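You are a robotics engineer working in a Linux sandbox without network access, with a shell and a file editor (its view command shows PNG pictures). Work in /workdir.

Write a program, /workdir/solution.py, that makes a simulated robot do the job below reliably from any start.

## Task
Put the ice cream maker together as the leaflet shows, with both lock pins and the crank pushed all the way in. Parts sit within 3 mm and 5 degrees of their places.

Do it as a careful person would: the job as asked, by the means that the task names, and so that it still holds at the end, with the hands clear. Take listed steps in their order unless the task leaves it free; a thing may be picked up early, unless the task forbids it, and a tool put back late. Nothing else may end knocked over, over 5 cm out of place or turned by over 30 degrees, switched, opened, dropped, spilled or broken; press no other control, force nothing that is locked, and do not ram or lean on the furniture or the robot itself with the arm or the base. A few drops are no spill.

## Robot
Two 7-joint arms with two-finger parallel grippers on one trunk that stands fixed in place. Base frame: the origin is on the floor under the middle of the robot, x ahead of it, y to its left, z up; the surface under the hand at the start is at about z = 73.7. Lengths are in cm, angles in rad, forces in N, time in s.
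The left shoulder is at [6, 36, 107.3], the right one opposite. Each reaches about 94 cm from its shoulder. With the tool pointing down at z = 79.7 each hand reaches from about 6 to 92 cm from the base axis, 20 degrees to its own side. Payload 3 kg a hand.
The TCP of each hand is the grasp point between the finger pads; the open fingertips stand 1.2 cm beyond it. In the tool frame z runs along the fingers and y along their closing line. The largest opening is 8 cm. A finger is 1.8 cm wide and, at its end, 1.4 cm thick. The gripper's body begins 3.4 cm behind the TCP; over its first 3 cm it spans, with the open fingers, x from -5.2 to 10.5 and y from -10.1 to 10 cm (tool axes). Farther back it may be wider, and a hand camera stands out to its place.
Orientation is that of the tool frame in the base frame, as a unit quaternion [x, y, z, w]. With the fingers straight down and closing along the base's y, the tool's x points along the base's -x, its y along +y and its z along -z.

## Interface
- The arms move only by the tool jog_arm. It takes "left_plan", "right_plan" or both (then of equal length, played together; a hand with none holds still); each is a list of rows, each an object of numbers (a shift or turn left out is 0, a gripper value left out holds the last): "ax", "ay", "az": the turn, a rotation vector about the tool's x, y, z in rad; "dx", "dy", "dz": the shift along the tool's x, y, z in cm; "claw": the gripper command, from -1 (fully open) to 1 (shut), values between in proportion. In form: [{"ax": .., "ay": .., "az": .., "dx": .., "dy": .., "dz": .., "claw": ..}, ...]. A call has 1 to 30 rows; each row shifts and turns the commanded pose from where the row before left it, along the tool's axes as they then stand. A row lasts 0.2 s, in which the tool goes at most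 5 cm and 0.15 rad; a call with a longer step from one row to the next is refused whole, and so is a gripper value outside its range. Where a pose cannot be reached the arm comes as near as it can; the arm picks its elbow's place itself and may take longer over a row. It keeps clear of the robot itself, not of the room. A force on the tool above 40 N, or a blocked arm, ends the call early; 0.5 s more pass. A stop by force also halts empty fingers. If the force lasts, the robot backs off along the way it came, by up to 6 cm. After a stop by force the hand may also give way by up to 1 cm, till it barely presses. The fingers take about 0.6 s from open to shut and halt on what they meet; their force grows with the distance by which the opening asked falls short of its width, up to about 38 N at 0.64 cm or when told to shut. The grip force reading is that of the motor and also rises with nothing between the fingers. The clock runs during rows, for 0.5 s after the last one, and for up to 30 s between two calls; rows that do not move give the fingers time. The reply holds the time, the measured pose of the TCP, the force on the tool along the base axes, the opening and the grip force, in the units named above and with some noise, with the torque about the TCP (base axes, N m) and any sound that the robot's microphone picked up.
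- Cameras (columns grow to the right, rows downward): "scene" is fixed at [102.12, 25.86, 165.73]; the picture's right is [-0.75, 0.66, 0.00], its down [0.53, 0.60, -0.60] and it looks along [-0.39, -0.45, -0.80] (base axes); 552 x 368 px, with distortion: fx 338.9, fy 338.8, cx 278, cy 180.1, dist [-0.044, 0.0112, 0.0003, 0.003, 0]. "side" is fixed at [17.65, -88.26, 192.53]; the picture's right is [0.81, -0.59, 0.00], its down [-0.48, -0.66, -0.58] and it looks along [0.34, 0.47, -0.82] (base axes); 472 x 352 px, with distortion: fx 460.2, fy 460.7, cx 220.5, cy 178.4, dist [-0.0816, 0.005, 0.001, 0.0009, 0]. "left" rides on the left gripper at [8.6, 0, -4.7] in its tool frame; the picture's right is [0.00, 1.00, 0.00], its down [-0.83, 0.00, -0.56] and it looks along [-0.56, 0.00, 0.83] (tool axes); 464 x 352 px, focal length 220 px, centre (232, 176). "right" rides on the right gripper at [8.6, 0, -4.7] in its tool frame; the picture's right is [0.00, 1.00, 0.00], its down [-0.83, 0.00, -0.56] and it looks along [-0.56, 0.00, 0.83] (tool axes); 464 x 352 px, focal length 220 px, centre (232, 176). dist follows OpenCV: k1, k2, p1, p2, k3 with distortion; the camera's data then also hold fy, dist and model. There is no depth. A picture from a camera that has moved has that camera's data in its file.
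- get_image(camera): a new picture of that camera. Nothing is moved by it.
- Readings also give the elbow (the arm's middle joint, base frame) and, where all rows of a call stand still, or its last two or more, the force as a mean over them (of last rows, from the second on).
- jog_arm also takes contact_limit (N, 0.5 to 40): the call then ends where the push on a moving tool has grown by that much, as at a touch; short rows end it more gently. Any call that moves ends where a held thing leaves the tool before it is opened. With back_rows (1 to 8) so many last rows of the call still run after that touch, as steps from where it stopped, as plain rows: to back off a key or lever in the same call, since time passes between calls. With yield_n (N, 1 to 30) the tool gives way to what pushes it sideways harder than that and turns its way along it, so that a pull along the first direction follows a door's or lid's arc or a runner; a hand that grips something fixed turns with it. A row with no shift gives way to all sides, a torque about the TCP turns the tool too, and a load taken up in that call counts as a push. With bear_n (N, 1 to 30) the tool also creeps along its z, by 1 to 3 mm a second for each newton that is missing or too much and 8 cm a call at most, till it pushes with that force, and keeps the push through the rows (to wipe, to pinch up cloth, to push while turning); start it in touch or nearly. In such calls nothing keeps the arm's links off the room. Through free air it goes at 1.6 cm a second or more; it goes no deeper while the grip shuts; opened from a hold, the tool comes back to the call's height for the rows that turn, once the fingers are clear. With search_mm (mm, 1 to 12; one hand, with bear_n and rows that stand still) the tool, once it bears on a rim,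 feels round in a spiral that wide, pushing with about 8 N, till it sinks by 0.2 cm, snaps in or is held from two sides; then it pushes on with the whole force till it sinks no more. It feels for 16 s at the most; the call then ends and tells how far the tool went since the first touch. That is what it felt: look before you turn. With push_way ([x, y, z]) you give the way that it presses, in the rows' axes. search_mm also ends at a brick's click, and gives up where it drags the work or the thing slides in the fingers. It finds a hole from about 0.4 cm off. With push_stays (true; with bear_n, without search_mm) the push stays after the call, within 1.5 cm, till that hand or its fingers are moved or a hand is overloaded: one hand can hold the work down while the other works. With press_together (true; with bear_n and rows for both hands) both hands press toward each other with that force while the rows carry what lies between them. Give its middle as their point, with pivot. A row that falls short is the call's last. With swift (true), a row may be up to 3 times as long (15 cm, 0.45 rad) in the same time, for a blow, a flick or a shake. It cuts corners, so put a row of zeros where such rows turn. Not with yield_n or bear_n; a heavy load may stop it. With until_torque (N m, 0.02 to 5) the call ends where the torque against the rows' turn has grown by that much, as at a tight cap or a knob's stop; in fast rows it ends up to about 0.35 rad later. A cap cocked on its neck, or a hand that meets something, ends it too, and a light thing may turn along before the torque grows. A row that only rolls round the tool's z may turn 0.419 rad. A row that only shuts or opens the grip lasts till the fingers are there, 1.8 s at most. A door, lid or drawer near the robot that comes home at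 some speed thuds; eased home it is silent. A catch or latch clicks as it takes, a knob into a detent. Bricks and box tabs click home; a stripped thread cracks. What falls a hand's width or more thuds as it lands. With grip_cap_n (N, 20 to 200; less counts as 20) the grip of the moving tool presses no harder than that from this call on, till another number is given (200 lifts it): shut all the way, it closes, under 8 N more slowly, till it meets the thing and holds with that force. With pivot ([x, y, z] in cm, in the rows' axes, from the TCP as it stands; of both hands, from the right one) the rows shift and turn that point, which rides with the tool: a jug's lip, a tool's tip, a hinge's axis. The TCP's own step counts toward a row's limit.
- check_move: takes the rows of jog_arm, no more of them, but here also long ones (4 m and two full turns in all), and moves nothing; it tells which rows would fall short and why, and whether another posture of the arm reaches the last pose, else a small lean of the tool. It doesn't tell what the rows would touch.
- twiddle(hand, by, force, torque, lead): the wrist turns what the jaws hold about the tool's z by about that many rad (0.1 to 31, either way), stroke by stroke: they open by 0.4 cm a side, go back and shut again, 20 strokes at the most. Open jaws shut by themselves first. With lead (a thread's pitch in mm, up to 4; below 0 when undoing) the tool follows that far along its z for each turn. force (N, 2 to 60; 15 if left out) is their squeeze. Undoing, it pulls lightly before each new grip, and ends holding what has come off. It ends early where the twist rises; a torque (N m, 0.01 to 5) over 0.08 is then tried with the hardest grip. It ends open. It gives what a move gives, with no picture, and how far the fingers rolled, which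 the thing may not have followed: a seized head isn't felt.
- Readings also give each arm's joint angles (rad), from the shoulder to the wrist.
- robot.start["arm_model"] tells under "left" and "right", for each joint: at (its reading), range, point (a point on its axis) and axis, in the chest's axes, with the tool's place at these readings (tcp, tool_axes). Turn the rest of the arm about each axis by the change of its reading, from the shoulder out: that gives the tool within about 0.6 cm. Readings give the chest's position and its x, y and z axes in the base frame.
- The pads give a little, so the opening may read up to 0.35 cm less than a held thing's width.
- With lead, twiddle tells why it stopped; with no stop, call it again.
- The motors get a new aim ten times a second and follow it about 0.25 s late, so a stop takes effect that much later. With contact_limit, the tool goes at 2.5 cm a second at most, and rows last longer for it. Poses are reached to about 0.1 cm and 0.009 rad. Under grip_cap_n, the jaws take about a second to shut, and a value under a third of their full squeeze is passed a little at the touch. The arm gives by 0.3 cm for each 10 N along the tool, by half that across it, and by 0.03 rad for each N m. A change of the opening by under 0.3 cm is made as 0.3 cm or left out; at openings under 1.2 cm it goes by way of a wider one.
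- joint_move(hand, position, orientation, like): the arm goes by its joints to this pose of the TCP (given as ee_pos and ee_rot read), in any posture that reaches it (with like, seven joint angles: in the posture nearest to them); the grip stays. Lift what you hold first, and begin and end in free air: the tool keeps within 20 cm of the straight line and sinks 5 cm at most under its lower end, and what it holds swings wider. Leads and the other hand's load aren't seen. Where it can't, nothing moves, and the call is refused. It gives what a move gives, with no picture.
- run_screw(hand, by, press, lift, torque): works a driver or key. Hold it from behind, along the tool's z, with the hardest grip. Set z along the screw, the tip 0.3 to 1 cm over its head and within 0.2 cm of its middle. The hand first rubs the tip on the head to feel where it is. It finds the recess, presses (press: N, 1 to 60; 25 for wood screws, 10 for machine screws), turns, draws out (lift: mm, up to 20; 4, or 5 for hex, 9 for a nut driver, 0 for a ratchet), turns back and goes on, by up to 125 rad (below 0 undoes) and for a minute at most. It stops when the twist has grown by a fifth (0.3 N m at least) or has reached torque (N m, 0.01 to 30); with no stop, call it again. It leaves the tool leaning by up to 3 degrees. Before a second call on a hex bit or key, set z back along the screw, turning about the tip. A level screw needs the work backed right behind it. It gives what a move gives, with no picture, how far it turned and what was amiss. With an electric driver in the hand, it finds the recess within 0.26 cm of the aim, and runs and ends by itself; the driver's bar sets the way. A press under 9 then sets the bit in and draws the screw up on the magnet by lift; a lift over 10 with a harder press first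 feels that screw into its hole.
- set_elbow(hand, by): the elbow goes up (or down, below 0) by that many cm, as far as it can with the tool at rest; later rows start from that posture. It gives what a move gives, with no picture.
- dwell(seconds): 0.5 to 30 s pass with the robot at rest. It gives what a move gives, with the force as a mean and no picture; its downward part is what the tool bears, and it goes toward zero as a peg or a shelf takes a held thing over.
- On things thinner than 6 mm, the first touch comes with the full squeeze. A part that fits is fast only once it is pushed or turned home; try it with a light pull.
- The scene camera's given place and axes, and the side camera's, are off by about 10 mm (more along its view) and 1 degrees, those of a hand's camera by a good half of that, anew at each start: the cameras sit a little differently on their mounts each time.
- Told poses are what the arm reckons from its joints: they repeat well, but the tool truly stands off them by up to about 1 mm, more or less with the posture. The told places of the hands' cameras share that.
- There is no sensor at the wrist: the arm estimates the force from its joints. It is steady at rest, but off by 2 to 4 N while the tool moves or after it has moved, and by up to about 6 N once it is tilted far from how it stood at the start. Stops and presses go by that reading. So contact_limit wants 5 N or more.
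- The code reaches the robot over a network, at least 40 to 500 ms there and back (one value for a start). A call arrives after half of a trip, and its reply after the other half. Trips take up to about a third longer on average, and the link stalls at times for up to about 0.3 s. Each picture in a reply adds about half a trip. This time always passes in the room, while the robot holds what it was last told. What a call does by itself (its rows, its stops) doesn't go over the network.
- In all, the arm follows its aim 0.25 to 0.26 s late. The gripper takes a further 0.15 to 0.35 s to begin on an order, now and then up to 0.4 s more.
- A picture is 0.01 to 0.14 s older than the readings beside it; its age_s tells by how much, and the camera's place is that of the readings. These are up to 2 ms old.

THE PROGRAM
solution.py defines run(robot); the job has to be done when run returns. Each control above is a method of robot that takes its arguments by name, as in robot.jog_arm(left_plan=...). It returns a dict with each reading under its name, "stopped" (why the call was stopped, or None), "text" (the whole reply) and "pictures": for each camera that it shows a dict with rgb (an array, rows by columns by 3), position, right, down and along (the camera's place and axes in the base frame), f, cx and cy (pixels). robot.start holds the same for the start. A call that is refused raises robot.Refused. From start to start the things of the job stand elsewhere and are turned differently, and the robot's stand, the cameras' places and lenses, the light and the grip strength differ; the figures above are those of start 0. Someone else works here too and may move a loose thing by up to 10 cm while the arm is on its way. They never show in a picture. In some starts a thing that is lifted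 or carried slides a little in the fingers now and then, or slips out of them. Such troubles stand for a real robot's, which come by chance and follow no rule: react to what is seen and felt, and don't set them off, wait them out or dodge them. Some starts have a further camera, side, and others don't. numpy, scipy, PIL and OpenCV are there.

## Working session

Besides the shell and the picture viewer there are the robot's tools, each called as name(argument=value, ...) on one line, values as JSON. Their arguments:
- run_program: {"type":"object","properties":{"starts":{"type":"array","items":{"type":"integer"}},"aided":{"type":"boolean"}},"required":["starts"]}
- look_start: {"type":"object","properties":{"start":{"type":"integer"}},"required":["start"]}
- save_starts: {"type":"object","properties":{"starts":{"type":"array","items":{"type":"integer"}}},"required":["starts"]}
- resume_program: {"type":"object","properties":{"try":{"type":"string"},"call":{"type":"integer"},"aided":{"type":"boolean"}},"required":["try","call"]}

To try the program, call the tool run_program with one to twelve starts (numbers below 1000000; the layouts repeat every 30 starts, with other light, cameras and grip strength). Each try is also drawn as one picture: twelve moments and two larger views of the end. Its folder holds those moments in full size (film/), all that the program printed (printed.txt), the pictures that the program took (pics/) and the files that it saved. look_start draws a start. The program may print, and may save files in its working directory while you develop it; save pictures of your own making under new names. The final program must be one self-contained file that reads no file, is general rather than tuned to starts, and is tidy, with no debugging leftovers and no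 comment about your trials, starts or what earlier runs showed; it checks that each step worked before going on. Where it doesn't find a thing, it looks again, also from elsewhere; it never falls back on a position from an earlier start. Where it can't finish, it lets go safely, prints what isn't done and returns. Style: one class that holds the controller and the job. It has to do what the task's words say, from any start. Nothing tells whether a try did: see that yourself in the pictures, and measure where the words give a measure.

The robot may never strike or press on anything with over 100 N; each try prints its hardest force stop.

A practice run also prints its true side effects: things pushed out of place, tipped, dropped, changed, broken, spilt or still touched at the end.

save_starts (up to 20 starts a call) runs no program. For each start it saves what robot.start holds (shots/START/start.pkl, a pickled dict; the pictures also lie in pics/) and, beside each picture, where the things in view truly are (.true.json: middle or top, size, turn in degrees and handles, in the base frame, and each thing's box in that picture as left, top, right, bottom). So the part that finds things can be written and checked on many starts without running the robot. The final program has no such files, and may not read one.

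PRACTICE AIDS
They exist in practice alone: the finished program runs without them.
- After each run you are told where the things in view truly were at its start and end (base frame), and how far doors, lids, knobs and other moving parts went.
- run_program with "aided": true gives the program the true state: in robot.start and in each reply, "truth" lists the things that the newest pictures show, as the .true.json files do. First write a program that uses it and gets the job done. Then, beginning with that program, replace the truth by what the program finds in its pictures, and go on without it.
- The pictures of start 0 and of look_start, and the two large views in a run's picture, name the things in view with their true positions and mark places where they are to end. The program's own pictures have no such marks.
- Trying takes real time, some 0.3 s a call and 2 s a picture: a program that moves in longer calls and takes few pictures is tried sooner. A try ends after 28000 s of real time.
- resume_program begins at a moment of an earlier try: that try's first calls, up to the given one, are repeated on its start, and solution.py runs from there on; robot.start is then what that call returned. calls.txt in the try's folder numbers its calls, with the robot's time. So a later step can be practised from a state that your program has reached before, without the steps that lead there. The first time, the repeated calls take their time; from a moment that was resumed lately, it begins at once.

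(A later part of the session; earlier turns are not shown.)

```bash
cd /workdir; sed -n 285,535p src/5_job.py
```

```text
        kind = kind_of(name)
        floor = self.table + (0 if kind in ("tub", "tray") else 0.45)
        rivals = [other for other in self.poses if other != name and (kind_of(other) == "tray") == (kind == "tray")]
        taken = cKDTree(np.concatenate([np.zeros((1, 3)), *map(self.cloud, rivals)]))
        starts = [pose for rest, period in RESTS[kind][:None if name in self.poses else 1]
                  for pose in search(SHAPES[kind], shift(z=floor) @ rest, period, views, low, high, 6)
                  if np.mean(taken.query(self.cloud(name, pose))[0] < 0.8) < 0.4
                  and not ("tub" in rivals and norm((pose - self.poses["tub"])[:2, 3]) < 7.5)]
        if name in STEPS and name in self.poses:
            starts += self.seat_guesses(name)
        return self.refit(name, views, (0.5, 0.5, 0.5, 4, 4, 5), starts, sure)

    def face_label(self, views, before):
        """Turns the tub's pose end for end if its pale label, or else its pose before, speaks for that."""
        tub = self.poses["tub"]
        evidence = 3 * tub[:3, 0] @ before[:3, 0]
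        for view, side in product(views, (1, -1)):
            spots = np.array([(x, y * side, z) for x, y in arc(7.4, range(-110, -69, 5)) for z in (5, 5.8, 6.6, 7.4)])
            facing = (unit(transform(inv(tub), view.pose[:3, 3]) - spots) * unit(spots * [1, 1, 0])).sum(1)
            pixels = project(view, transform(tub, spots))[None]
            red, _, blue = sample(view.smooth, pixels)[0].T
            paleness = ramp(blue / (red + 5), 0.4, 0.7) - 0.5
            evidence += side * (sample(open_mask(view), pixels)[0] * ramp(facing, 0.2, 0.5) * paleness).sum()
        if evidence < 0:
            self.place("tub", tub @ rz(180))

    def locate(self, name, hand):
        """Looks for a thing where it was, then around there, then all over the table."""
        before, spread = self.poses[name], (0.5, 0.5, 0.25, 3, 3, 4)
        views = self.look_at(hand, self.middle(name), 30 if name == "tub" else 25)
        if self.refit(name, views, spread, sure=True):
            return
        if not self.seek(name, views, self.middle(name)[:2] - 15, self.middle(name)[:2] + 15, sure=True):
            for eye, place in (("left", "tray 1"), ("left", "tub"), ("right", "tub"), ("right", "tray 2")):
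                views += self.look_at(eye, self.middle(place), 42)
            if not self.seek(name, views):
                raise RuntimeError(f"the {name} is nowhere to be seen")
        if name == "tub":
            self.face_label(views, before)
        if not self.refit(name, self.look_at(hand, self.middle(name)), spread, sure=name in self.riders()):
            raise RuntimeError(f"a closer look does not confirm the {name}")

    def survey(self):
        """Calibrates both hand cameras on a round of views, and finds the table and all things in them."""
        views, spots = [], []
        for hand, side in SIDE.items():
            self.park(OTHER[hand])
            self.set_fingers(hand, 8)
            own = []
            for x, y, yaw, slant, distance, roll in ((66, 48, 15, 25, 46, 0), (70, 26, 50, 40, 48, -10),
                                                     (68, 24, -10, 10, 41, 0), (68, 14, -45, 17, 43, 65),
                                                     (72, 14, -75, 42, 50, 10), (74, 14, -15, 52, 47, -15),
                                                     (74, 2, -20, 36, 48, 15)):
                self.travel(hand, looking((x, y * side, self.table), yaw * side, slant, distance, roll * side))
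                own.append(self.picture(hand))
            self.corrections[hand], seen = calibrate(own)
            for view in own:
                view.pose = view.told @ self.corrections[hand]
            views += own
            spots.extend(seen)
        spots, levels = np.array(spots), self.table + np.arange(-5, 5, 0.05)
        votes = sum(np.exp(-((spots[:, 2:] - levels - floor) / 0.2) ** 2).sum(0) for floor in (0, 0.6))
        self.table = levels[votes.argmax()]
        for name in ("tub", "tray 1", "tray 2", "can", "dasher", "cover", "gear", "frame", "crank", "pin 1", "pin 2"):
            if not self.seek(name, views, sure=True):
                for hand, side in SIDE.items():
                    views += self.look_at(hand, np.array([72, 32 * side, self.table]), 40)
                if not self.seek(name, views):
                    raise RuntimeError(f"the {name} is nowhere to be seen")
            self.table = self.poses["tub"][2, 3]
        self.face_label(views, 0 * SAME)
        self.poses["tray 1"], self.poses["tray 2"] = sorted((self.poses["tray 1"], self.poses["tray 2"]), key=lambda p: -p[1, 3])
        self.racks = np.concatenate([self.cloud(name) for name in ("dasher", "pin 1", "pin 2", "crank")])
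        spots = spots[abs(spots[:, 2] - self.table - 20) < 17]
        spots = spots[cKDTree(self.obstacles("tray 1", "tray 2")).query(spots)[0] > 6]
        spots = spots[cKDTree(spots).query(spots, [12])[0][:, 0] < 3]
        if len(spots) > 1:
            groups = fclusterdata(spots, 7, "distance")
            self.clutter = spots[groups == np.bincount(groups).argmax()]

    def see_held(self, guesses=()):
        """Measures how the held part sits in the fingers; gives the picture, with the part as a blind spot."""
        held, view = self.held, self.picture(self.held.hand)
        shape = SHAPES[kind_of(held.name)]

        def best_fit(starts, factors=(1,)):
            fits = [(view.tool @ start, 0) for start in starts]
            for factor in factors:
                spread = np.multiply((0.2, 0.1, 0.25, 1.5, 3, 2), factor ** 0.7)
                fits = [fit(shape, pose, [shrunk(view, factor)], view.tool, spread) for pose, _ in fits]
            return max(fits, key=lambda result: result[1])

        pose, share = best_fit([held.pose, *guesses])
        if shape.radius < 3.5:
            # A wide search for the tilt of a small part would go astray.
            rival = best_fit([shift(x, 0, z) @ held.pose for x, z in product((-0.3, 0, 0.3), (-0.2, 0.2, 0.5))])
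        elif share < 0.85 * held.share:
            rival = best_fit([shift(z=z) @ ry(a) @ held.pose for z, a in product((-0.2, 0.4), range(-20, 21, 10))], (4, 2, 1))
        else:
            rival = pose, share
        if rival[1] > 1.1 * share:
            pose, share = rival
        held.pose, held.share = inv(view.tool) @ pose, share
        view.blind = np.concatenate([view.blind, transform(pose, shape.triangles)])
        return view

    # ------------------------------------------------------------ the tub's place

    def inside(self, spots, *names):
        """How far each spot lies inside a band stretched round some things."""
        sides = ConvexHull(np.concatenate([self.cloud(name) for name in names])[:, :2]).equations
        return -(spots @ sides[:, :2].T + sides[:, 2]).max(1)

    def station_costs(self, tubs):
        """What the steps still to do cost the arms with the tub at each of these poses."""
        def best(hand, tools):
            return self.strain(hand, tubs[:, None] @ np.array(tools)).min(1).clip(0, 50)

        # The right hand works before the label, which must therefore not face the left arm.
        facing = wrap(heading(tubs[:, :2, 1].T) - heading((tubs[:, :3, 3] - self.shoulders["left"]).T))
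        costs = [((58 - abs(facing)).clip(0) / 6) ** 2,
                 best("right", [STEPS["crank"].seat @ shift(z=-7.5) @ fork for fork in FORKS])]
        for name, job in STEPS.items():
            if name not in self.done and job.braces:
                grip = pointing(90, 20) if name != "crank" else shift(y=-1.75) @ pointing(90, 20)
                costs += [best(job.hand, [shift(*-job.way * back) @ job.seat @ grip]) for back in (0, job.run + 1)]
                costs.append(best(OTHER[job.hand], job.braces))
                costs.append(3 * (21 - norm((tubs - self.poses[name])[:, :2, 3], axis=1)).clip(0) * (name not in self.riders()))
            elif name not in self.done:
                costs.append(best(job.hand, [shift(z=28) @ pointing(a, p) for a, p in product((0, 180), (-15, 0, 15))]))
        return np.transpose(costs)

    def choose_station(self):
        """A free place and a turn for the tub where both arms work best, with a free straight way to it."""
        here = self.poses["tub"][:2, 3]
        spots = here + np.array(list(product(np.arange(-30, 12, 1.5), np.arange(-21, 22, 1.5))))
        low = cKDTree(self.obstacles("tub", *self.done)[:, :2])
        way = np.min([low.query(here + k * (spots - here))[0] for k in np.linspace(0, 1, 12)], axis=0)
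        free = (self.inside(spots, *TRAY.values()) > 5.5) & (low.query(spots)[0] > 8.5) & (way >= min(7.8, low.query(here)[0] - 0.1))
        for name in STEPS:
            if name not in self.done:
                free &= norm(spots - self.poses[name][:2, 3], axis=1) > 18
        tubs = np.array([shift(*spot, self.table) @ rz(yaw) for spot in [here, *spots[free]] for yaw in range(-110, 31, 10)])
        return tubs[np.argmin(self.station_costs(tubs).sum(1) + 0.05 * norm(tubs[:, :2, 3] - here, axis=1))]

    def slide_tub(self, goal):
        """Slides and turns the tub toward a pose, as far as one hold goes."""
        def way(grip, part):
            tub = self.poses["tub"]
            angle = wrap(heading(goal[:, 0]) - heading(tub[:, 0])) * part
            return [shift(*k * (goal - tub)[:2, 3]) @ tub @ rz(k * angle) @ grip.pose for k in np.linspace(0, 1, 7)]

        holds = GRIPS["pinned bracket" if "pin 2" in self.riders() else "bracket" if "frame" in self.riders() else "tub"]
        own, others, options = self.cloud("tub"), self.obstacles("tub"), []
        for hand, grip, part in product(SIDE, holds, (1, 0.5, 0)):
            tools = way(grip, part)
            cost = self.strain(hand, tools).max() + 20 * (1 - part) + grip.pose[2, 3]
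            if cost < np.inf:
                cost += max(self.crowding(hand, tools[0], grip.opening, others, own),
                            *(self.crowding(hand, tool, grip.opening, self.obstacles("tub", *self.riders())) for tool in tools))
                options.append((cost, hand, grip, part))
        for cost, hand, grip, part in sorted(options, key=lambda option: option[0])[:12]:
            self.park(OTHER[hand])
            if cost < np.inf and self.reachable(hand, *way(grip, part)):
                break
        else:
            raise RuntimeError("there is no hold to move the tub by")
        self.take_hold("tub", hand, grip)
        tools = way(grip, part)
        path = [pose for a, b in zip(tools, tools[1:]) for pose in self.line(hand, a, b, np.linspace(0.2, 1, 5))]
        try:
            self.play(hand, self.rows(hand, path))
        finally:
            self.place("tub", self.tool(hand) @ inv(grip.pose))
            self.set_fingers(hand, grip.opening)
        self.locate("tub", hand)

    def arrange_tub(self):
        """Brings the tub to where both hands reach all that is left to do."""
        for _ in range(4):
            goal = self.choose_station()
            now, then = self.station_costs(np.array([self.poses["tub"], goal]))
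            if now.max() < then.max() + (4 if self.done else 2):
                return
            self.slide_tub(goal)

    # ------------------------------------------------------------ handling parts

    def take_hold(self, name, hand, grip, stand_off=5):
        """Comes near, makes sure that the thing is still there, and shuts the fingers on it."""
        self.set_fingers(hand, grip.opening)
        self.travel(hand, self.raised(hand, self.poses[name] @ grip.pose @ shift(z=-stand_off)))
        for approach in (self.move, self.settle):
            if not self.refit(name, [self.picture(hand)], (0.4, 0.4, 0.08, 0.5, 0.5, 3)):
                raise RuntimeError(f"the {name} is no longer where it was")
            tool = self.poses[name] @ grip.pose
            approach(hand, tool @ shift(z=-4))
        if self.feel(hand, (tool - self.tool(hand))[:3, 3], 7):
            if norm((tool - self.tool(hand))[:3, 3]) > 0.5:
                tips = [(0, side * (grip.opening / 2 + 0.7), 1.2) for side in (1, -1)]
                self.clutter = np.concatenate([self.clutter, transform(self.tool(hand), tips)])
                raise RuntimeError(f"the fingers met something on the way to the {name}")
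            self.move(hand, self.tool(hand) @ shift(z=-0.15))
        self.set_fingers(hand, 0)
        excess = self.opening(hand) - grip.width
        if not -0.2 - 0.15 * grip.width < excess < 0.4 + 0.15 * grip.width:
            self.set_fingers(hand, grip.opening)
            raise RuntimeError(f"the fingers did not get the {name}")
        return SimpleNamespace(name=name, hand=hand, pose=inv(self.tool(hand)) @ self.poses[name], width=self.opening(hand),
                               share=0.6, mishaps=0, fetched=grip.cost >= FETCH or excess > 0.35)

    def pick(self, name):
        for hand in (STEPS[name].hand, OTHER[STEPS[name].hand]):
            self.park(OTHER[hand])
            grip = self.choose_grip(name, hand)
            if grip:
                break
        else:
            raise RuntimeError(f"no hand can get at the {name}")
        self.held = self.take_hold(name, hand, grip)
        self.move(hand, shift(z=3) @ self.tool(hand), pace=1)
        self.move(hand, self.raised(hand, self.tool(hand)), pace=3.5)
        centred = shift(*-transform(self.held.pose, grip.pose[2, 3] * UP)) @ self.held.pose
        self.see_held([centred @ guess for guess in grip.guesses])

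    def release(self, back=0 * UP):
        """Opens the fingers a little and draws them off the part."""
        held, self.held = self.held, None
        self.poses[held.name] = self.tool(held.hand) @ held.pose
        self.set_fingers(held.hand, held.width + 1.0)
        self.move(held.hand, shift(*back) @ self.tool(held.hand) @ shift(z=-4), pace=1.5)

    def set_down(self):
        """Puts the held part on the free spot from which it is best taken anew, or else back where it was."""
        name, hand, in_hand = self.held.name, self.held.hand, self.held.pose
        self.park(OTHER[hand])
        taker, others = STEPS[name].hand, self.obstacles(name)
        places = np.array([self.poses[name], *(self.free_places(name) if name != "dasher" else [])])
        tools = places @ inv(in_hand)
        costs = self.rate(hand, tools, self.held.width + 1, others) + 100 * (np.arange(len(places)) == 0)
        onward = self.seat_costs(name, taker)
        handy = self.strain(taker, [shift(*place[:3, 3]) @ DOWN for place in places]) < 1
        for i in np.flatnonzero(handy & (costs < 100))[:25]:
            costs[i] += min(0, (self.grip_costs(name, taker, places[i]) + onward).min() - 50)
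        best = self.cheapest(hand, tools, costs)
        if best is None:
            self.held.fetched = False
            raise RuntimeError(f"there is no place to put the {name} down")
        self.travel(hand, shift(z=5) @ tools[best])
        self.see_held()
        self.settle(hand, shift(z=5) @ places[best] @ inv(self.held.pose))
```

```bash
cd /workdir; cat src/1_geometry.py src/2_shapes.py
```

```text
"""Puts the hand-cranked ice cream maker together with two arms and their hand cameras.

Lengths are in cm, angles in degrees unless they are rotation vectors, and poses are 4 x 4 matrices.
"""
from itertools import combinations, product
from types import SimpleNamespace

import cv2
import numpy as np
from numpy.linalg import inv, norm
from scipy.cluster.hierarchy import fclusterdata
from scipy.ndimage import gaussian_filter1d, maximum_filter
from scipy.optimize import least_squares
from scipy.spatial import ConvexHull, cKDTree
from scipy.spatial.transform import Rotation


# ---------------------------------------------------------------- poses

def shift(x=0.0, y=0.0, z=0.0):
    pose = np.eye(4)
    pose[:3, 3] = x, y, z
    return pose


def turn(vector):
    pose = np.eye(4)
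    pose[:3, :3] = cv2.Rodrigues(np.array(vector, float))[0]
    return pose


def rx(angle):
    return turn([np.radians(angle), 0, 0])


def ry(angle):
    return turn([0, np.radians(angle), 0])


def rz(angle):
    return turn([0, 0, np.radians(angle)])


def rotvec(pose):
    return Rotation.from_matrix(pose[:3, :3]).as_rotvec()


def transform(pose, points):
    return np.asarray(points) @ pose[:3, :3].T + pose[:3, 3]


def unit(vectors):
    return vectors / np.maximum(norm(vectors, axis=-1, keepdims=True), 1e-9)


def wrap(angle):
    return (angle + 180) % 360 - 180


def heading(vector):
    return np.degrees(np.arctan2(vector[1], vector[0]))


def between(a, b):
    return np.degrees(np.arctan2(norm(np.cross(a, b)), np.dot(a, b)))


def ramp(value, zero, one):
    return np.clip((value - zero) / (one - zero), 0, 1)


SAME = np.eye(4)
DOWN = ry(180)
UP = np.array([0.0, 0.0, 1.0])


# ---------------------------------------------------------------- shapes of the things

PLAIN, GREEN, RED, PALE, BRASS, STEEL, FOREIGN = range(7)


def solid(outline, profile, colour, pose=SAME):
    """A body made of an outline, scaled and lifted by each (scale, z) of a closed profile."""
    rings = [[(x * scale, y * scale, z) for x, y in outline] for scale, z in profile]
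    return transform(pose, rings), colour


def arc(radius, angles):
    return [(radius * np.cos(a), radius * np.sin(a)) for a in np.radians(angles)]


def lathe(profile, colour, pose=SAME, sides=24):
    return solid(arc(1 + (np.pi / sides) ** 2 / 6, np.arange(sides) * 360 / sides), profile, colour, pose)


def rod(radius, start, end, colour, pose=SAME, bevels=(0.0, 0.0)):
    profile = [(0, start), (radius - bevels[0], start), (radius, start + bevels[0]),
               (radius, end - bevels[1]), (radius - bevels[1], end), (0, end)]
    return lathe(list(dict.fromkeys(profile)), colour, pose, 16)


def prism(outline, start, end, colour, pose=SAME):
    middle = np.mean(outline, axis=0)
    return solid(outline - middle, [(0, start), (1, start), (1, end), (0, end)], colour, pose @ shift(*middle))


def box(xs, ys, zs, colour, pose=SAME):
    return prism([(xs[0], ys[0]), (xs[1], ys[0]), (xs[1], ys[1]), (xs[0], ys[1])], *zs, colour, pose)


def shape_of(solids, spacing, grain=0.0):
    """Triangles of the solids, and marks along every edge that may show as a crease or an outline.

    grain is the size of the details that the solids leave out.
    """
    triangles, colours, marks = [], [], []
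    for a, colour in solids:
        b, d = np.roll(a, -1, 1), np.roll(a, -1, 0)
        c = np.roll(b, -1, 0)
        faces = np.stack([np.stack([a, b, c], 2), np.stack([a, c, d], 2)]).reshape(-1, 3, 3)
        faces = faces[norm(np.cross(faces[:, 1] - faces[:, 0], faces[:, 2] - faces[:, 0]), axis=1) > 1e-6]
        triangles.extend(faces)
        colours.extend([colour] * len(faces))
        normal = unit(np.cross(c - a, d - b))
        for end, other in ((b, np.roll(normal, 1, 0)), (d, np.roll(normal, 1, 1))):
            for p, q, one, two in zip(*(array.reshape(-1, 3) for array in (a, end, normal, other))):
                length = norm(q - p)
                if length > 0.01 and norm(np.cross(one, two)) > 0.02:
                    count = int(np.ceil(length / spacing))
                    marks.extend([*(p + (q - p) * (k + 0.5) / count), *(q - p) / length, *one, *two, length / count]
                                 for k in range(count))
    marks, triangles = np.array(marks), np.array(triangles)
    normals = marks[:, 6:12].reshape(-1, 2, 3)
    middle = (triangles.min((0, 1)) + triangles.max((0, 1))) / 2
    return SimpleNamespace(
        triangles=triangles, colours=np.array(colours), points=marks[:, :3], tangents=marks[:, 3:6],
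        normals=normals, lengths=marks[:, 12], crease=normals.prod(1).sum(1) < 0.8, middle=middle,
        radius=norm(triangles - middle, axis=2).max(), grain=grain,
        cloud=marks[np.unique(np.round(marks[:, :3] / 0.6), axis=0, return_index=True)[1], :3])


def tub_solids():
    """Origin under the middle, the label and the pin holes toward -y, the crank's side toward +x."""
    solids = [lathe([(0, 0), (6.8, 0), (7.78, 12.5), (7.15, 12.9), (6.2, 1.2), (0, 1.2)], PLAIN, sides=36),
              lathe([(7.3, 9.5), (7.6, 9.5), (7.66, 10.3), (7.3, 10.3)], PLAIN, sides=36)]
    for end in (1, -1):
        solids.append(rod(0.48, 1.5, 1.74, GREEN, shift(8.1 * end, 0, 14.0) @ rx(90)))
        solids += [box(sorted(np.multiply(xs, end)), ys, zs, GREEN) for xs, ys, zs in (
            ((6.92, 9.3), (0.77, 2.03), (12.8, 15.16)), ((6.92, 9.3), (-1.73, -0.77), (12.8, 15.16)),
            ((9.4, 9.78), (-1.73, 2.03), (12.8, 15.16)), ((7.65, 9.78), (-1.73, 2.03), (12.55, 12.8)),
            ((7.72, 8.05), (-0.95, 0.95), (9.6, 12.5)))]
    return solids


def dasher_solids():
    """Origin at the foot; the slots of the paddles are drawn as plain patches."""
    solids = [rod(0.41, 0, 14.2, STEEL, bevels=(0.22, 0.22))]
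    for side in map(rz, (0, 90, 180, 270)):
        solids.append(prism([(0, 2.3), (2.9, 2.3), (3.5, 2.9), (3.5, 9.2), (0, 9.2)], -0.15, 0.15, PALE, side @ rx(90)))
        solids += [box((1.1, 2.7), (-0.16, 0.16), (z - 0.52, z + 0.52), PLAIN, side) for z in (3.85, 5.75, 7.65)]
    return solids


def frame_solids():
    """Origin between the feet, the tube toward +x."""
    return [box((-9.3, 9.3), (-0.7, 0.7), (2.4, 3.38), GREEN),
            box((6.9, 9.3), (-0.7, 0.7), (0, 2.4), GREEN), box((-9.3, -6.9), (-0.7, 0.7), (0, 2.4), GREEN),
            lathe([(0, 2.4), (2.08, 2.4), (2.08, 5.1), (1.9, 5.4), (1.3, 5.7), (0, 5.8)], GREEN),
            lathe([(0.7, 0), (1, 0), (1, 8.25), (0.7, 8.25)], GREEN, shift(z=4.4) @ ry(90))]


def crank_solids():
    """Origin where the shaft, which points toward -x, meets the arm, which hangs toward -z."""
    section = [(0.12, -0.75), (0.52, -0.75), (0.64, -0.6), (0.64, 0.6), (0.52, 0.75), (0.12, 0.75), (0, 0.6), (0, -0.6)]
    return [rod(0.5, -8.95, 0.3, STEEL, ry(90), (0.2, 0)), prism(section, -8.22, 0.72, GREEN),
            rod(1.0, 0.75, 6.1, RED, shift(z=-7.5) @ ry(90), (0.28, 0.32))]


SHAPES = {
    "tray": shape_of([solid([(13.25, 15), (-13.25, 15), (-13.25, -15), (13.25, -15)],
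                            [(0, 0), (1, 0), (1, 1.45), (0.96, 1.45), (0.96, 0.6), (0, 0.6)], PLAIN)], 0.8),
    "tub": shape_of(tub_solids(), 0.3),
    "framed tub": shape_of(tub_solids() + [(rings + 12.8 * UP, colour) for rings, colour in frame_solids()], 0.35),
    "can": shape_of([lathe([(0, 0), (3.97, 0), (4, 10.8), (3.7, 10.8), (3.7, 0.4), (0, 0.4)], PALE, sides=36)], 0.4),
    "dasher": shape_of(dasher_solids(), 0.4),
    "cover": shape_of([lathe([(0.47, 0), (4.44, 0), (4.44, 1.02), (4.28, 1.2), (1.2, 1.2), (1.2, 2.5), (0.47, 2.5)],
                             PALE, sides=36)], 0.3),
    "gear": shape_of([lathe([(0.47, 0), (1.9, 0), (1.9, 1.2), (0.6, 1.2), (0.47, 1.05)], BRASS, sides=36)], 0.25, 0.2),
    "frame": shape_of(frame_solids(), 0.35),
    "pin": shape_of([rod(0.8, -1.6, 0, RED, rx(-90), (0.19, 0)), rod(0.3, -0.3, 3.2, STEEL, rx(-90), (0, 0.22))], 0.15),
    "crank": shape_of(crank_solids(), 0.3),
}
PADS = shape_of([box((-0.87, 0.87), (4, 4.85), (-0.5, 1.06), PLAIN, rz(side)) for side in (0, 180)], 0.15)
FINGER = shape_of([box((-0.95, 0.95), (0, 1.5), (-0.65, 1.1), PLAIN),
                   prism([(0.8, -0.5), (1.8, -3.4), (3.3, -3.4), (1.7, -0.5)], -1.1, 1.1, PLAIN, ry(90) @ rz(90))], 1.0)
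```

```bash
cd /workdir; cat src/3_vision.py; cat dev/hooks.py dev/resume.py dev/build.sh dev/lg.sh dev/show.py
```

```text
# ---------------------------------------------------------------- seeing

MOUNT = shift(8.6, 0, -4.7) @ ry(-34.28) @ rz(90)
# By colour: how far its edges are where they seem, and how surely it shows (metal mirrors the room).
EDGE_WEIGHT = np.array([0.3, 1, 1, 1, 1, 0.3, 0])
TINT_WEIGHT = np.array([0, 0.9, 0.9, 0.35, 0.3, 0, 0])


def smoothed(rgb):
    return cv2.GaussianBlur(rgb.astype(np.float32), (0, 0), 0.6)


def make_view(picture, tool, opening, correction):
    """A hand camera's picture with its pose, the tool's pose and the fingers that stand in it."""
    told = shift(*picture["position"])
    told[:3, :3] = Rotation.from_matrix(np.array([picture[k] for k in ("right", "down", "along")]).T).as_matrix()
    rgb = np.ascontiguousarray(picture["rgb"], np.uint8)
    return SimpleNamespace(
        rgb=rgb, smooth=smoothed(rgb), told=told, tool=tool,
        pose=told @ correction, f=picture["f"], centre=np.array([picture["cx"], picture["cy"]]) - 0.5,
        blind=np.concatenate([transform(tool @ rz(a) @ shift(y=opening / 2), FINGER.triangles) for a in (0, 180)]))


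def shrunk(view, factor):
    if factor <= 1:
        return view
    rgb = cv2.resize(view.rgb, None, fx=1 / factor, fy=1 / factor, interpolation=cv2.INTER_AREA)
    return SimpleNamespace(**dict(vars(view), rgb=rgb, smooth=smoothed(rgb), f=view.f / factor,
                                  centre=(view.centre + 0.5) / factor - 0.5))


def project(view, points):
    local = transform(inv(view.pose), points)
    return local[..., :2] / np.maximum(local[..., 2:], 0.01) * view.f + view.centre


def in_picture(view, pixels, margin=3):
    return ((pixels > margin) & (pixels < np.array(view.rgb.shape[1::-1]) - 1 - margin)).all(-1)


def sample(image, pixels, mode=cv2.INTER_LINEAR):
    return cv2.remap(image, pixels.astype(np.float32), None, mode, borderMode=cv2.BORDER_REPLICATE)


def open_mask(view):
    """1 where the picture shows the room rather than the fingers."""
    mask = np.ones(view.rgb.shape[:2], np.uint8)
    for corners in project(view, view.blind):
        cv2.fillConvexPoly(mask, np.round(corners).astype(np.int32), 0)
    return cv2.erode(mask, np.ones((7, 7), np.uint8), borderValue=0)


def tints(rgb):
    """How much each pixel looks like each of the colours, from 0 to 1."""
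    r, g, b = np.moveaxis(rgb, -1, 0)
    green = ramp((g - r) / (g + r + 20), -0.01, 0.1)
    red = ramp((r - 2 * g + b) / (r + 30), 0.14, 0.3)
    pale = ramp((r - b) / (r + b + 10), 0.26, 0.12) * ramp(g, 25, 60) * (1 - green)
    brass = ramp((g - b) / (g + b + 20), 0.2, 0.36) * (1 - green) * (1 - red)
    return np.stack([0 * r, green, red, pale, brass, pale, 0 * r], -1)


def first_hits(triangles, points):
    """For rays from the origin to points: the point's distance over that of the first triangle met, and which."""
    a, b, c = np.moveaxis(triangles, 1, 0)
    volume = (a * np.cross(b, c)).sum(1)
    front = np.flatnonzero(volume < -1e-7)
    shares = [points.astype(np.float32) @ (np.cross(p[front], q[front]) / volume[front, None]).astype(np.float32).T
              for p, q in ((b, c), (c, a), (a, b))]
    nearness = sum(shares) * (np.minimum.reduce(shares) > -1e-5)
    return nearness.max(1), front[nearness.argmax(1)]


def visible_marks(shape, pose, eye, blind):
    """The marks that an eye sees of a shape, with the colours on their two sides and their weights."""
    points = transform(pose, shape.points) - eye
    facing = np.einsum("nkj,nj->nk", shape.normals @ pose[:3, :3].T, points) < 0
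    outline = facing[:, 0] != facing[:, 1]
    kept = np.flatnonzero(outline | (shape.crease & facing[:, 0]))
    triangles = np.concatenate([transform(pose, shape.triangles), blind]) - eye
    colours = np.concatenate([shape.colours, np.full(len(blind), FOREIGN)])
    distance = norm(points, axis=1)
    kept = kept[(first_hits(triangles, points[kept])[0] - 1) * distance[kept] < 0.05]
    tangents = shape.tangents[kept] @ pose[:3, :3].T
    across = np.cross(unit(points[kept]), tangents)
    sides = []
    for sign in (-1, 1):
        nearness, which = first_hits(triangles, points[kept] + sign * unit(across) * distance[kept, None] / 220)
        sides.append(np.where(nearness > 0, colours[which], PLAIN))
    weights = shape.lengths[kept] * norm(across, axis=1) * EDGE_WEIGHT[np.array(sides)].max(0)
    weights *= np.where(sides[0] != sides[1], 1, np.where(outline[kept], 0.7, 0.4))
    return points[kept] + eye, tangents, np.transpose(sides), weights


def measure_edges(shape, pose, view, blind, offsets):
    """For each mark seen: its place, its pixels per cm of motion, its weight and the edge strength across it."""
    points, tangents, sides, weights = visible_marks(shape, pose, view.pose[:3, 3], np.concatenate([view.blind, *blind]))
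    seen = in_picture(view, project(view, points)) & (weights > 0)
    if not seen.any():
        return None
    points, tangents, sides, weights = points[seen], tangents[seen], sides[seen], weights[seen]
    pixels = project(view, points)
    along = unit(project(view, points + 0.01 * tangents) - pixels)
    across = along[:, ::-1] * [-1, 1]
    gains = np.stack([((project(view, points + step) - pixels) * across).sum(1) * 100 for step in np.eye(3) / 100], 1)
    line = pixels[:, None] + offsets[:, None] * across[:, None]

    def band(aside, ahead):
        return sample(view.smooth, line + (aside * across + ahead * along)[:, None], cv2.INTER_CUBIC).clip(0)

    a, b, c, d = band(-0.7, -0.9), band(-0.7, 0.9), band(0.7, -0.9), band(0.7, 0.9)
    step, slant = norm(c + d - a - b, axis=2) / 2.8, norm(b + d - a - c, axis=2) / 3.6
    trust = step ** 2 / (step ** 2 + (3 * slant) ** 2 + (2.5 + 0.015 * norm(a + d, axis=2)) ** 2)
    before, after = tints(band(-1.5, 0)), tints(band(1.5, 0))
    rows = np.arange(len(points))
    for colour, inside, outside in ((sides[:, 0], before, after), (sides[:, 1], after, before)):
        bounded = (sides[:, 0] != sides[:, 1]) & (sides.max(1) != FOREIGN)
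        likeness = ramp(inside[rows, :, colour] - 0.6 * outside[rows, :, colour] * bounded[:, None], 0, 0.6)
        trust *= 1 - TINT_WEIGHT[colour, None] * (1 - likeness)
    return points, gains, weights * np.minimum(norm(gains, axis=1), 12), step, trust


def fit(shape, pose, views, axes, spread, blind=(), reach=8):
    """Moves a shape till its edges lie on those in the views.

    spread tells how far it may be off along and (in degrees) about the given axes, reach how many pixels.
    Gives the pose and the share of its edges that the views confirm.
    """
    spread = np.r_[spread[:3], np.radians(spread[3:])] + 1e-6
    local, x, share = inv(axes) @ pose, np.zeros(6), 0.0
    dice = np.random.default_rng(0)
    for width in (reach, (reach + 3) / 2, 3, 2.5):
        offsets = np.arange(-width, width + 0.1, 0.5)
        found = [edges for edges in (measure_edges(shape, pose, view, blind, offsets) for view in views) if edges]
        if not found:
            return pose, 0.0
        points, gains, weights, step, trust = map(np.concatenate, zip(*found))
        gains = gains @ axes[:3, :3]
        slope = np.c_[gains, np.cross(transform(inv(axes), points) - x[:3], gains)] * spread
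        left, mid, right = step[:, :-2], step[:, 1:-1], step[:, 2:]
        peaks = trust[:, 1:-1] * ((mid > left) & (mid >= right))
        places = offsets[1:-1] + 0.25 * ((right - left) / np.maximum(2 * mid - left - right, 1e-6)).clip(-1, 1)
        prior, change = x / spread, np.zeros(6)
        if width > 3:
            table = np.pad(gaussian_filter1d(peaks, 1.8, axis=1, mode="constant"), ((0, 0), (1, 1))) * 4.5
            stiffness = slope.T @ (slope * weights[:, None]) / weights.sum()
            for pixels in (width / 2, width / 3, width / 5, 0.7):
                trials = dice.multivariate_normal(change, inv(np.eye(6) + 2 * stiffness / pixels ** 2), 250)
                trials[0] = change
                cells = np.round((slope @ trials.T + width) * 2).astype(int).clip(0, len(offsets) - 1)
                merit = weights @ np.take_along_axis(table, cells, 1) / weights.sum()
                change = trials[np.argmax(merit - 0.004 * ((prior + trials) ** 2).sum(1))]
        for blur in (1.0, 1.0, 0.8, 0.8, 0.6, 0.6, 0.5, 0.5, 0.5):
            misses = places - (slope @ change)[:, None]
            belief = peaks * np.exp(-0.5 * (misses / blur) ** 2)
            belief *= (weights / (belief.sum(1) + 0.25))[:, None]
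            change = np.linalg.solve(slope.T @ (slope * belief.sum(1)[:, None]) + 6 * np.eye(6),
                                     slope.T @ (belief * places).sum(1) - 6 * prior)
        share = weights @ (peaks * np.exp(-0.5 * misses ** 2)).max(1) / (weights.sum() + 10)
        x += change * spread
        pose = axes @ shift(*x[:3]) @ turn(x[3:]) @ local
    return pose, share


def plan_layer(views, masks, grid, height):
    """The views laid on a level grid at a height: mean edge strength in eight directions, then mean tints."""
    total, count = 0, np.float32(0.5)
    directions = np.float32(arc(1, np.arange(8) * 45))
    for view, mask in zip(views, masks):
        pixels = project(view, grid + height * UP)
        seen = sample(mask, pixels).astype(np.float32)[..., None]
        image = sample(view.smooth, pixels)
        dx, dy = (cv2.Sobel(np.log(image + 30), -1, *order) / 8 for order in ((0, 1), (1, 0)))
        edge = np.stack([(dx * dx - dy * dy).sum(2), 2 * (dx * dy).sum(2)], 2)
        edge /= norm(edge, axis=2, keepdims=True) + 0.06 ** 2
        total += seen * np.concatenate([cv2.GaussianBlur(edge, (0, 0), 0.6) @ directions.T, tints(image)], 2)
        count = count + seen
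    return np.ascontiguousarray(np.moveaxis(total / count, 2, 0))


def search(shape, rest, period, views, low, high, count):
    """Likely poses of a shape that lies as in the pose rest, turned any way, between two corners of the table."""
    cell = max(0.25, shape.radius / 40)
    rest = shift(*-transform(rest, shape.middle)[:2]) @ rest
    points, tangents, sides, weights = visible_marks(shape, rest, rest[2, 3] * UP + [0.01, 0.02, 80], np.zeros((0, 3, 3)))
    chosen = np.searchsorted(np.cumsum(weights) / weights.sum(), (np.arange(120) + 0.5) / 120)
    border = int(shape.radius / cell) + 4
    xs, ys = (np.arange(a - border * cell, b + border * cell, cell) for a, b in zip(low, high))
    grid = np.stack([*np.meshgrid(xs, ys, indexing="ij"), np.zeros((len(xs), len(ys)))], 2)
    masks = [open_mask(view) for view in views]
    heights = np.round(points[:, 2] * 2) / 2
    layers = {height: plan_layer(views, masks, grid, height) for height in set(heights[chosen])}

    def window(layer, point):
        i, j = np.round(point[:2] / cell).astype(int) + border
        return layer[i:i + len(xs) - 2 * border, j:j + len(ys) - 2 * border]

    yaws = np.arange(0, period or 1, min(12, np.degrees(1.5 * cell / shape.radius)))
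    scores = np.zeros((len(yaws), len(xs) - 2 * border, len(ys) - 2 * border), np.float32)
    for score, yaw in zip(scores, yaws):
        spots, normals = transform(rz(yaw), points[chosen]), transform(rz(yaw - 90), unit(tangents[chosen] * [1, 1, 0]))
        for spot, normal, (before, after), height in zip(spots, normals, sides[chosen], heights[chosen]):
            score += window(layers[height][round(heading(normal) / 22.5) % 8], spot)
            for colour, other, aside in ((before, after, -0.3 * normal), (after, before, 0.3 * normal)):
                if colour != PLAIN:
                    score += 0.5 * window(layers[height][8 + colour], spot + aside)
                    if other != colour:
                        score -= 0.3 * window(layers[height][8 + colour], spot - 2 * aside)
    best = scores.max(0)
    tops = sorted(zip(*np.nonzero(best == maximum_filter(best, 7))), key=lambda top: -best[top])[:count]
    return [shift(xs[i + border], ys[j + border]) @ rz(yaws[scores[:, i, j].argmax()]) @ rest for i, j in tops]


def match_features(views):
    """Rows of two views' numbers and the directions, each in its camera, of a spot that both show."""
    sift, found, rows = cv2.SIFT_create(contrastThreshold=0.01, enable_precise_upscale=True), [], []
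    for view in views:
        mask = cv2.erode(open_mask(view), np.ones((31, 31), np.uint8))
        keys, codes = sift.detectAndCompute(cv2.cvtColor(view.rgb, cv2.COLOR_RGB2GRAY), mask)
        small = np.array([key.size < 8 for key in keys])
        rays = np.array([[*(key.pt - view.centre) / view.f, 1] for key in keys])
        found.append((rays[small], np.sqrt(codes / codes.sum(1, keepdims=True))[small]))
    for i, j in combinations(range(len(views)), 2):
        rows += [[i, j, *found[i][0][best.queryIdx], *found[j][0][best.trainIdx]]
                 for best, second in cv2.BFMatcher().knnMatch(found[i][1], found[j][1], k=2)
                 if best.distance < 0.7 * second.distance]
    return np.array(rows)


def find_tcp(views, mount):
    """Where the camera has the point midway between the wide open pads."""
    views = [SimpleNamespace(**dict(vars(view), pose=mount, blind=view.blind[:0])) for view in views]
    fits = [fit(PADS, shift(z=z), views, SAME, (0.3, 0.3, 0.3, 0, 0, 0)) for z in np.arange(-1.2, 1.3, 0.6)]
    return transform(inv(mount), max(fits, key=lambda result: result[1])[0][:3, 3])


def calibrate(views):
    """How the camera truly sits against its told pose, and the spots of the room that showed this."""
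    told, matches = np.array([view.told for view in views]), match_features(views)

    def rays(correction, rows):
        one, two = (told @ correction)[rows[:, :2].astype(int).T]
        return (one[:, :3, 3], two[:, :3, 3] - one[:, :3, 3],
                unit(np.einsum("nij,nj->ni", one[:, :3, :3], rows[:, 2:5])),
                unit(np.einsum("nij,nj->ni", two[:, :3, :3], rows[:, 5:8])))

    def misses(correction, rows):
        _, base, a, b = rays(correction, rows)
        across_a, across_b = np.cross(base, a), np.cross(base, b)
        return views[0].f * (a * across_b).sum(1) / np.hypot(norm(across_a, axis=1), norm(across_b, axis=1))

    def solve(model, x):
        for gate, scale in ((20, 3), (5, 1), (2, 0.5)):
            rows = matches[abs(misses(model(x), matches)) < gate]
            x = least_squares(lambda y: misses(model(y), rows), x, loss="cauchy", f_scale=scale, x_scale="jac").x
        return model(x)

    mount = np.mean([inv(view.tool) @ view.told for view in views], axis=0)
    tcp = find_tcp(views, mount @ solve(lambda x: shift(*x[:3]) @ turn(x[3:]), np.zeros(6)))
    correction = solve(lambda x: shift(*inv(mount)[:3, 3]) @ turn(x) @ shift(*-tcp), np.zeros(3))
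    origin, base, a, b = rays(correction, matches[abs(misses(correction, matches)) < 0.6])
    across = np.cross(a, b)
    depth = (np.cross(base, b) * across).sum(1) / (across ** 2).sum(1)
    return correction, (origin + a * depth[:, None])[(norm(across, axis=1) > 0.15) & (depth > 10)]


# ================= development logging (not part of the final program)
import pickle, time, traceback, sys
np.set_printoptions(suppress=True, precision=2, linewidth=220)
LOG = []; VIEWS = []; FITS = []; STATE = SimpleNamespace(truth=None, n=0, job=None, last={})
TN = {'ice cream tub': 'tub', 'cream can': 'can', 'dasher': 'dasher', 'can cover': 'cover', 'drive gear': 'gear', 'gear frame': 'frame', 'can tray': 'tray', 'gear tray': 'tray', 'lock pin': 'pin', 'hand crank': 'crank'}
def log(*a): LOG.append(f'[{STATE.n}] ' + ' '.join(map(str, a)))
class Spy:
    def __init__(s, r): s.r = r; s.start = r.start; s.Refused = r.Refused
    def __getattr__(s, k):
        def f(**kw):
            o = getattr(s.r, k)(**kw); STATE.n += 1
            STATE.truth = o.get('truth') or STATE.truth
            extra = [l[:260] for l in o['text'].split('\n') if not l.startswith(('left_', 'right_', 'clock', 'chest', 'left joints allow', 'right joints allow', 'every row', 'stops so far'))]
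            if k == 'jog_arm':
                h = 'left' if 'left_plan' in kw else 'right'; rows = kw[h + '_plan']
                who = '>'.join(f.name for f in traceback.extract_stack()[-7:-1] if f.name not in ('play', 'w', 'run', 'install', 'attempt'))
                log('   .', h[0], who, len(rows), 't', o['clock'], np.array(o[h + '_ee_pos']), 'F', np.array(o[h + '_wrist_force']).round(), 'w', o[h + '_grip_width'], o[h + '_grip_force'],
                    {a: b for a, b in kw.items() if 'plan' not in a} or '', f"Fo {np.round(o[OTHER[h] + '_wrist_force'])} {o[OTHER[h] + '_ee_pos']}" if 'push' in who and 'aim' not in who and '>brace' not in who else '', ('!! ' + ' | '.join(extra)) if extra else '')
            elif k != 'get_image' and extra: log('   .', k, extra)
            return o
        return f
_mv = make_view
def make_view(*a):
    v = _mv(*a); v.id = len(VIEWS); v.truth = STATE.truth; v.name = str(STATE.n); VIEWS.append(v); return v
def versus(kind, pose, truth):
    kind = kind.split()[-1]; c = transform(pose, SHAPES[kind].middle); ts = [t for t in truth or [] if TN.get(t['name']) == kind]
    if not ts: return f'at {c}'
    t = min(ts, key=lambda t: norm(c - t['centre']))
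    return f"err {c - t['centre']} yaw {wrap(heading(pose[:, 0]) - t['yaw']):.1f} tilt {between(pose[:3, 2], UP):.1f}/{t['tilt']}"
_fit = fit
def fit(shape, pose, views, axes, spread, blind=(), reach=8):
    r = _fit(shape, pose, views, axes, spread, blind, reach); k = next((k for k in SHAPES if SHAPES[k] is shape), 'pads')
    FITS.append(dict(n=STATE.n, kind=k, pose=pose, views=[v.id for v in views], axes=axes, spread=spread, reach=reach, out=r, world=dict(STATE.job.poses), held=STATE.job.held and STATE.job.held.name, by='fit_from' if any(f.name == 'see_held' for f in traceback.extract_stack()) else 'refit')); return r
def hook(name, after=None, before=None):
    f = getattr(Assembler, name)
    def w(s, *a, **kw):
        n = len(FITS)
        if before: log(before(s, *a))
        r = f(s, *a, **kw)
        if after: log(after(s, r, FITS[n:], *a))
        return r
    setattr(Assembler, name, w)
def fits_line(fs):
    if not fs: return 'no candidates'
    b = max(fs, key=lambda f: f['out'][1])
    return f"{b['kind']} n={len(fs)} v={len(b['views'])} share {b['out'][1]:.2f} moved {norm((b['out'][0] - b['pose'])[:3, 3]):.2f} " + versus(b['kind'], b['out'][0], sum([VIEWS[i].truth or [] for i in b['views'][::-1]], []))
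hook('refit', lambda s, r, fs, *a: f"  refit {'ok' if r else 'FAIL'} " + fits_line(fs))
hook('see_held', lambda s, r, fs, *a: '  held ' + fits_line(fs) + f' inhand {s.held.pose[:3, 3]}')
hook('choose_grip', lambda s, r, fs, n, h: f'  grip {n} {h} ' + ('None' if r is None else f'{r.pose[:3, 3]} lean {np.degrees(s.posture(h, s.poses[n] @ r.pose)[0]).round()} roll {s.posture(h, s.poses[n] @ r.pose)[2]:.0f} strain {s.strain(h, s.poses[n] @ r.pose):.1f}'))
hook('slide_tub', before=lambda s, g: f'SLIDE {s.poses["tub"][:2, 3]} {heading(s.poses["tub"][:, 0]):.0f} -> {g[:2, 3]} {heading(g[:, 0]):.0f} {s.station_costs(g[None])[0].round(1)}')
hook('hand_over', lambda s, r, fs: f'HANDOVER {r}', lambda s: 'HANDOVER')
hook('set_down', before=lambda s: 'SETDOWN')
SNAPS = {}
def snap(s): SNAPS[STATE.n] = pickle.dumps({k: v for k, v in vars(s).items() if k not in ('robot', 'readings') and not callable(v)} | {'readings': {k: v for k, v in s.readings.items() if k != 'pictures'}})
hook('attempt', before=lambda s, n: snap(s) or f'ATTEMPT {n} t={s.readings["clock"]}')
hook('choose_seat', before=lambda s: snap(s) or '  SEAT')
hook('release', before=lambda s, *a: f'  release short {s.short_by(s.held.name):.2f}')
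hook('inspect', lambda s, r, fs, n, h: f'INSPECT {n} {r} {np.array(s.seat_error(n))} {(inv(STEPS[n].seat) @ inv(s.poses["tub"]) @ s.poses[n])[:3, 3]}')
_print = print
def print(*a): log('PRINT', *a); _print(f'[{STATE.n}]', *a)
def begin(robot): return Assembler(robot)
def work(job): job.run()
def run(robot):
    job = STATE.job = begin(Spy(robot)); t = time.process_time()
    try: work(job)
    except Exception: log(traceback.format_exc()); _print(traceback.format_exc()[-100:])
    finally:
        _print('cpu', round(time.process_time() - t), 'pics', len(VIEWS), 'done', len(job.done))
        open('log.txt', 'w').write('\n'.join(LOG) + '\n')
        for v in VIEWS: v.smooth = None; v.blind = v.blind.astype('f4'); v.rgb = cv2.imencode('.png', v.rgb)[1]
        pickle.dump(dict(views=[vars(v) for v in VIEWS], fits=FITS, clutter=job.clutter, table=job.table, snaps=SNAPS), open('dump.pkl', 'wb'))
# resume.py run n [extra.py] : builds solution.py that goes on from the snapshot at call n
import sys,glob,pickle,base64,zlib,os
d=pickle.load(open(glob.glob(f'/workdir/runs/{sys.argv[1]}*/dump.pkl')[0],'rb')); n=int(sys.argv[2])
assert n in d['snaps'],sorted(d['snaps'])
open('/workdir/tmp/resume.py','w').write(f'''
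import base64, zlib
def begin(robot):
    job = Assembler.__new__(Assembler); vars(job).update(pickle.loads(zlib.decompress(base64.b64decode({base64.b64encode(zlib.compress(d['snaps'][n]))!r}))))
    job.robot = robot; STATE.n = {n}
    if job.held: job.held.mishaps = 0
    return job
def first(job): pass
def work(job):
    first(job); job.survey = lambda: None; install = job.install
    job.install = lambda name: None if name in job.done or name not in ONLY else install(name)
    job.run()
ONLY = list(STEPS)
''')
os.system('sh /workdir/dev/build.sh dev/hooks.py tmp/resume.py '+' '.join(sys.argv[3:]))
#!/bin/sh
cd /workdir; cat src/[0-9]_*.py "$@" > solution.py; python3 -c "import ast;ast.parse(open('solution.py').read())"; wc -l solution.py
#!/bin/sh
# lg.sh run from to
awk -F'[][]' -v a=$2 -v b=$3 '$2>=a && $2<=b' /workdir/runs/$1*/log.txt | sed 's/!! stops so far: [0-9]*, the hardest at [0-9]* N//; s/(the readings are from after the stop); the commanded pose is now the measured one//; s/  */ /g; s/contact_limit/cl/' | cut -c1-${4:-220}
# show.py run:n[:kind] ...  overlay of the best fit at call n (last view)
from lib import *
ims=[];ds={}
for a in sys.argv[2:]:
    r,n,*k=a.split(':'); d=ds.get(r) or ds.setdefault(r,load(r))
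    fs=[f for f in d.fits if f['n']==int(n) and (not k or f['kind']==k[0])]
    if k and k[0]=='raw':
        v=view_at(d,int(n)); im=cv2.copyMakeBorder(np.ascontiguousarray(v.rgb[:,2:462,::-1]),0,108,0,0,0); cv2.putText(im,v.name,(3,14),0,0.45,(0,255,255),1); ims.append(im); continue
    f=max(fs,key=lambda f:f['out'][1]); v=d.views[f['views'][int(k[1]) if len(k)>1 else -1]]
    ims.append(overlay(v,[(f['kind'],f['out'][0])],blind=screens_of(f),margin=25))
sheet(ims,int(sys.argv[1]))
```

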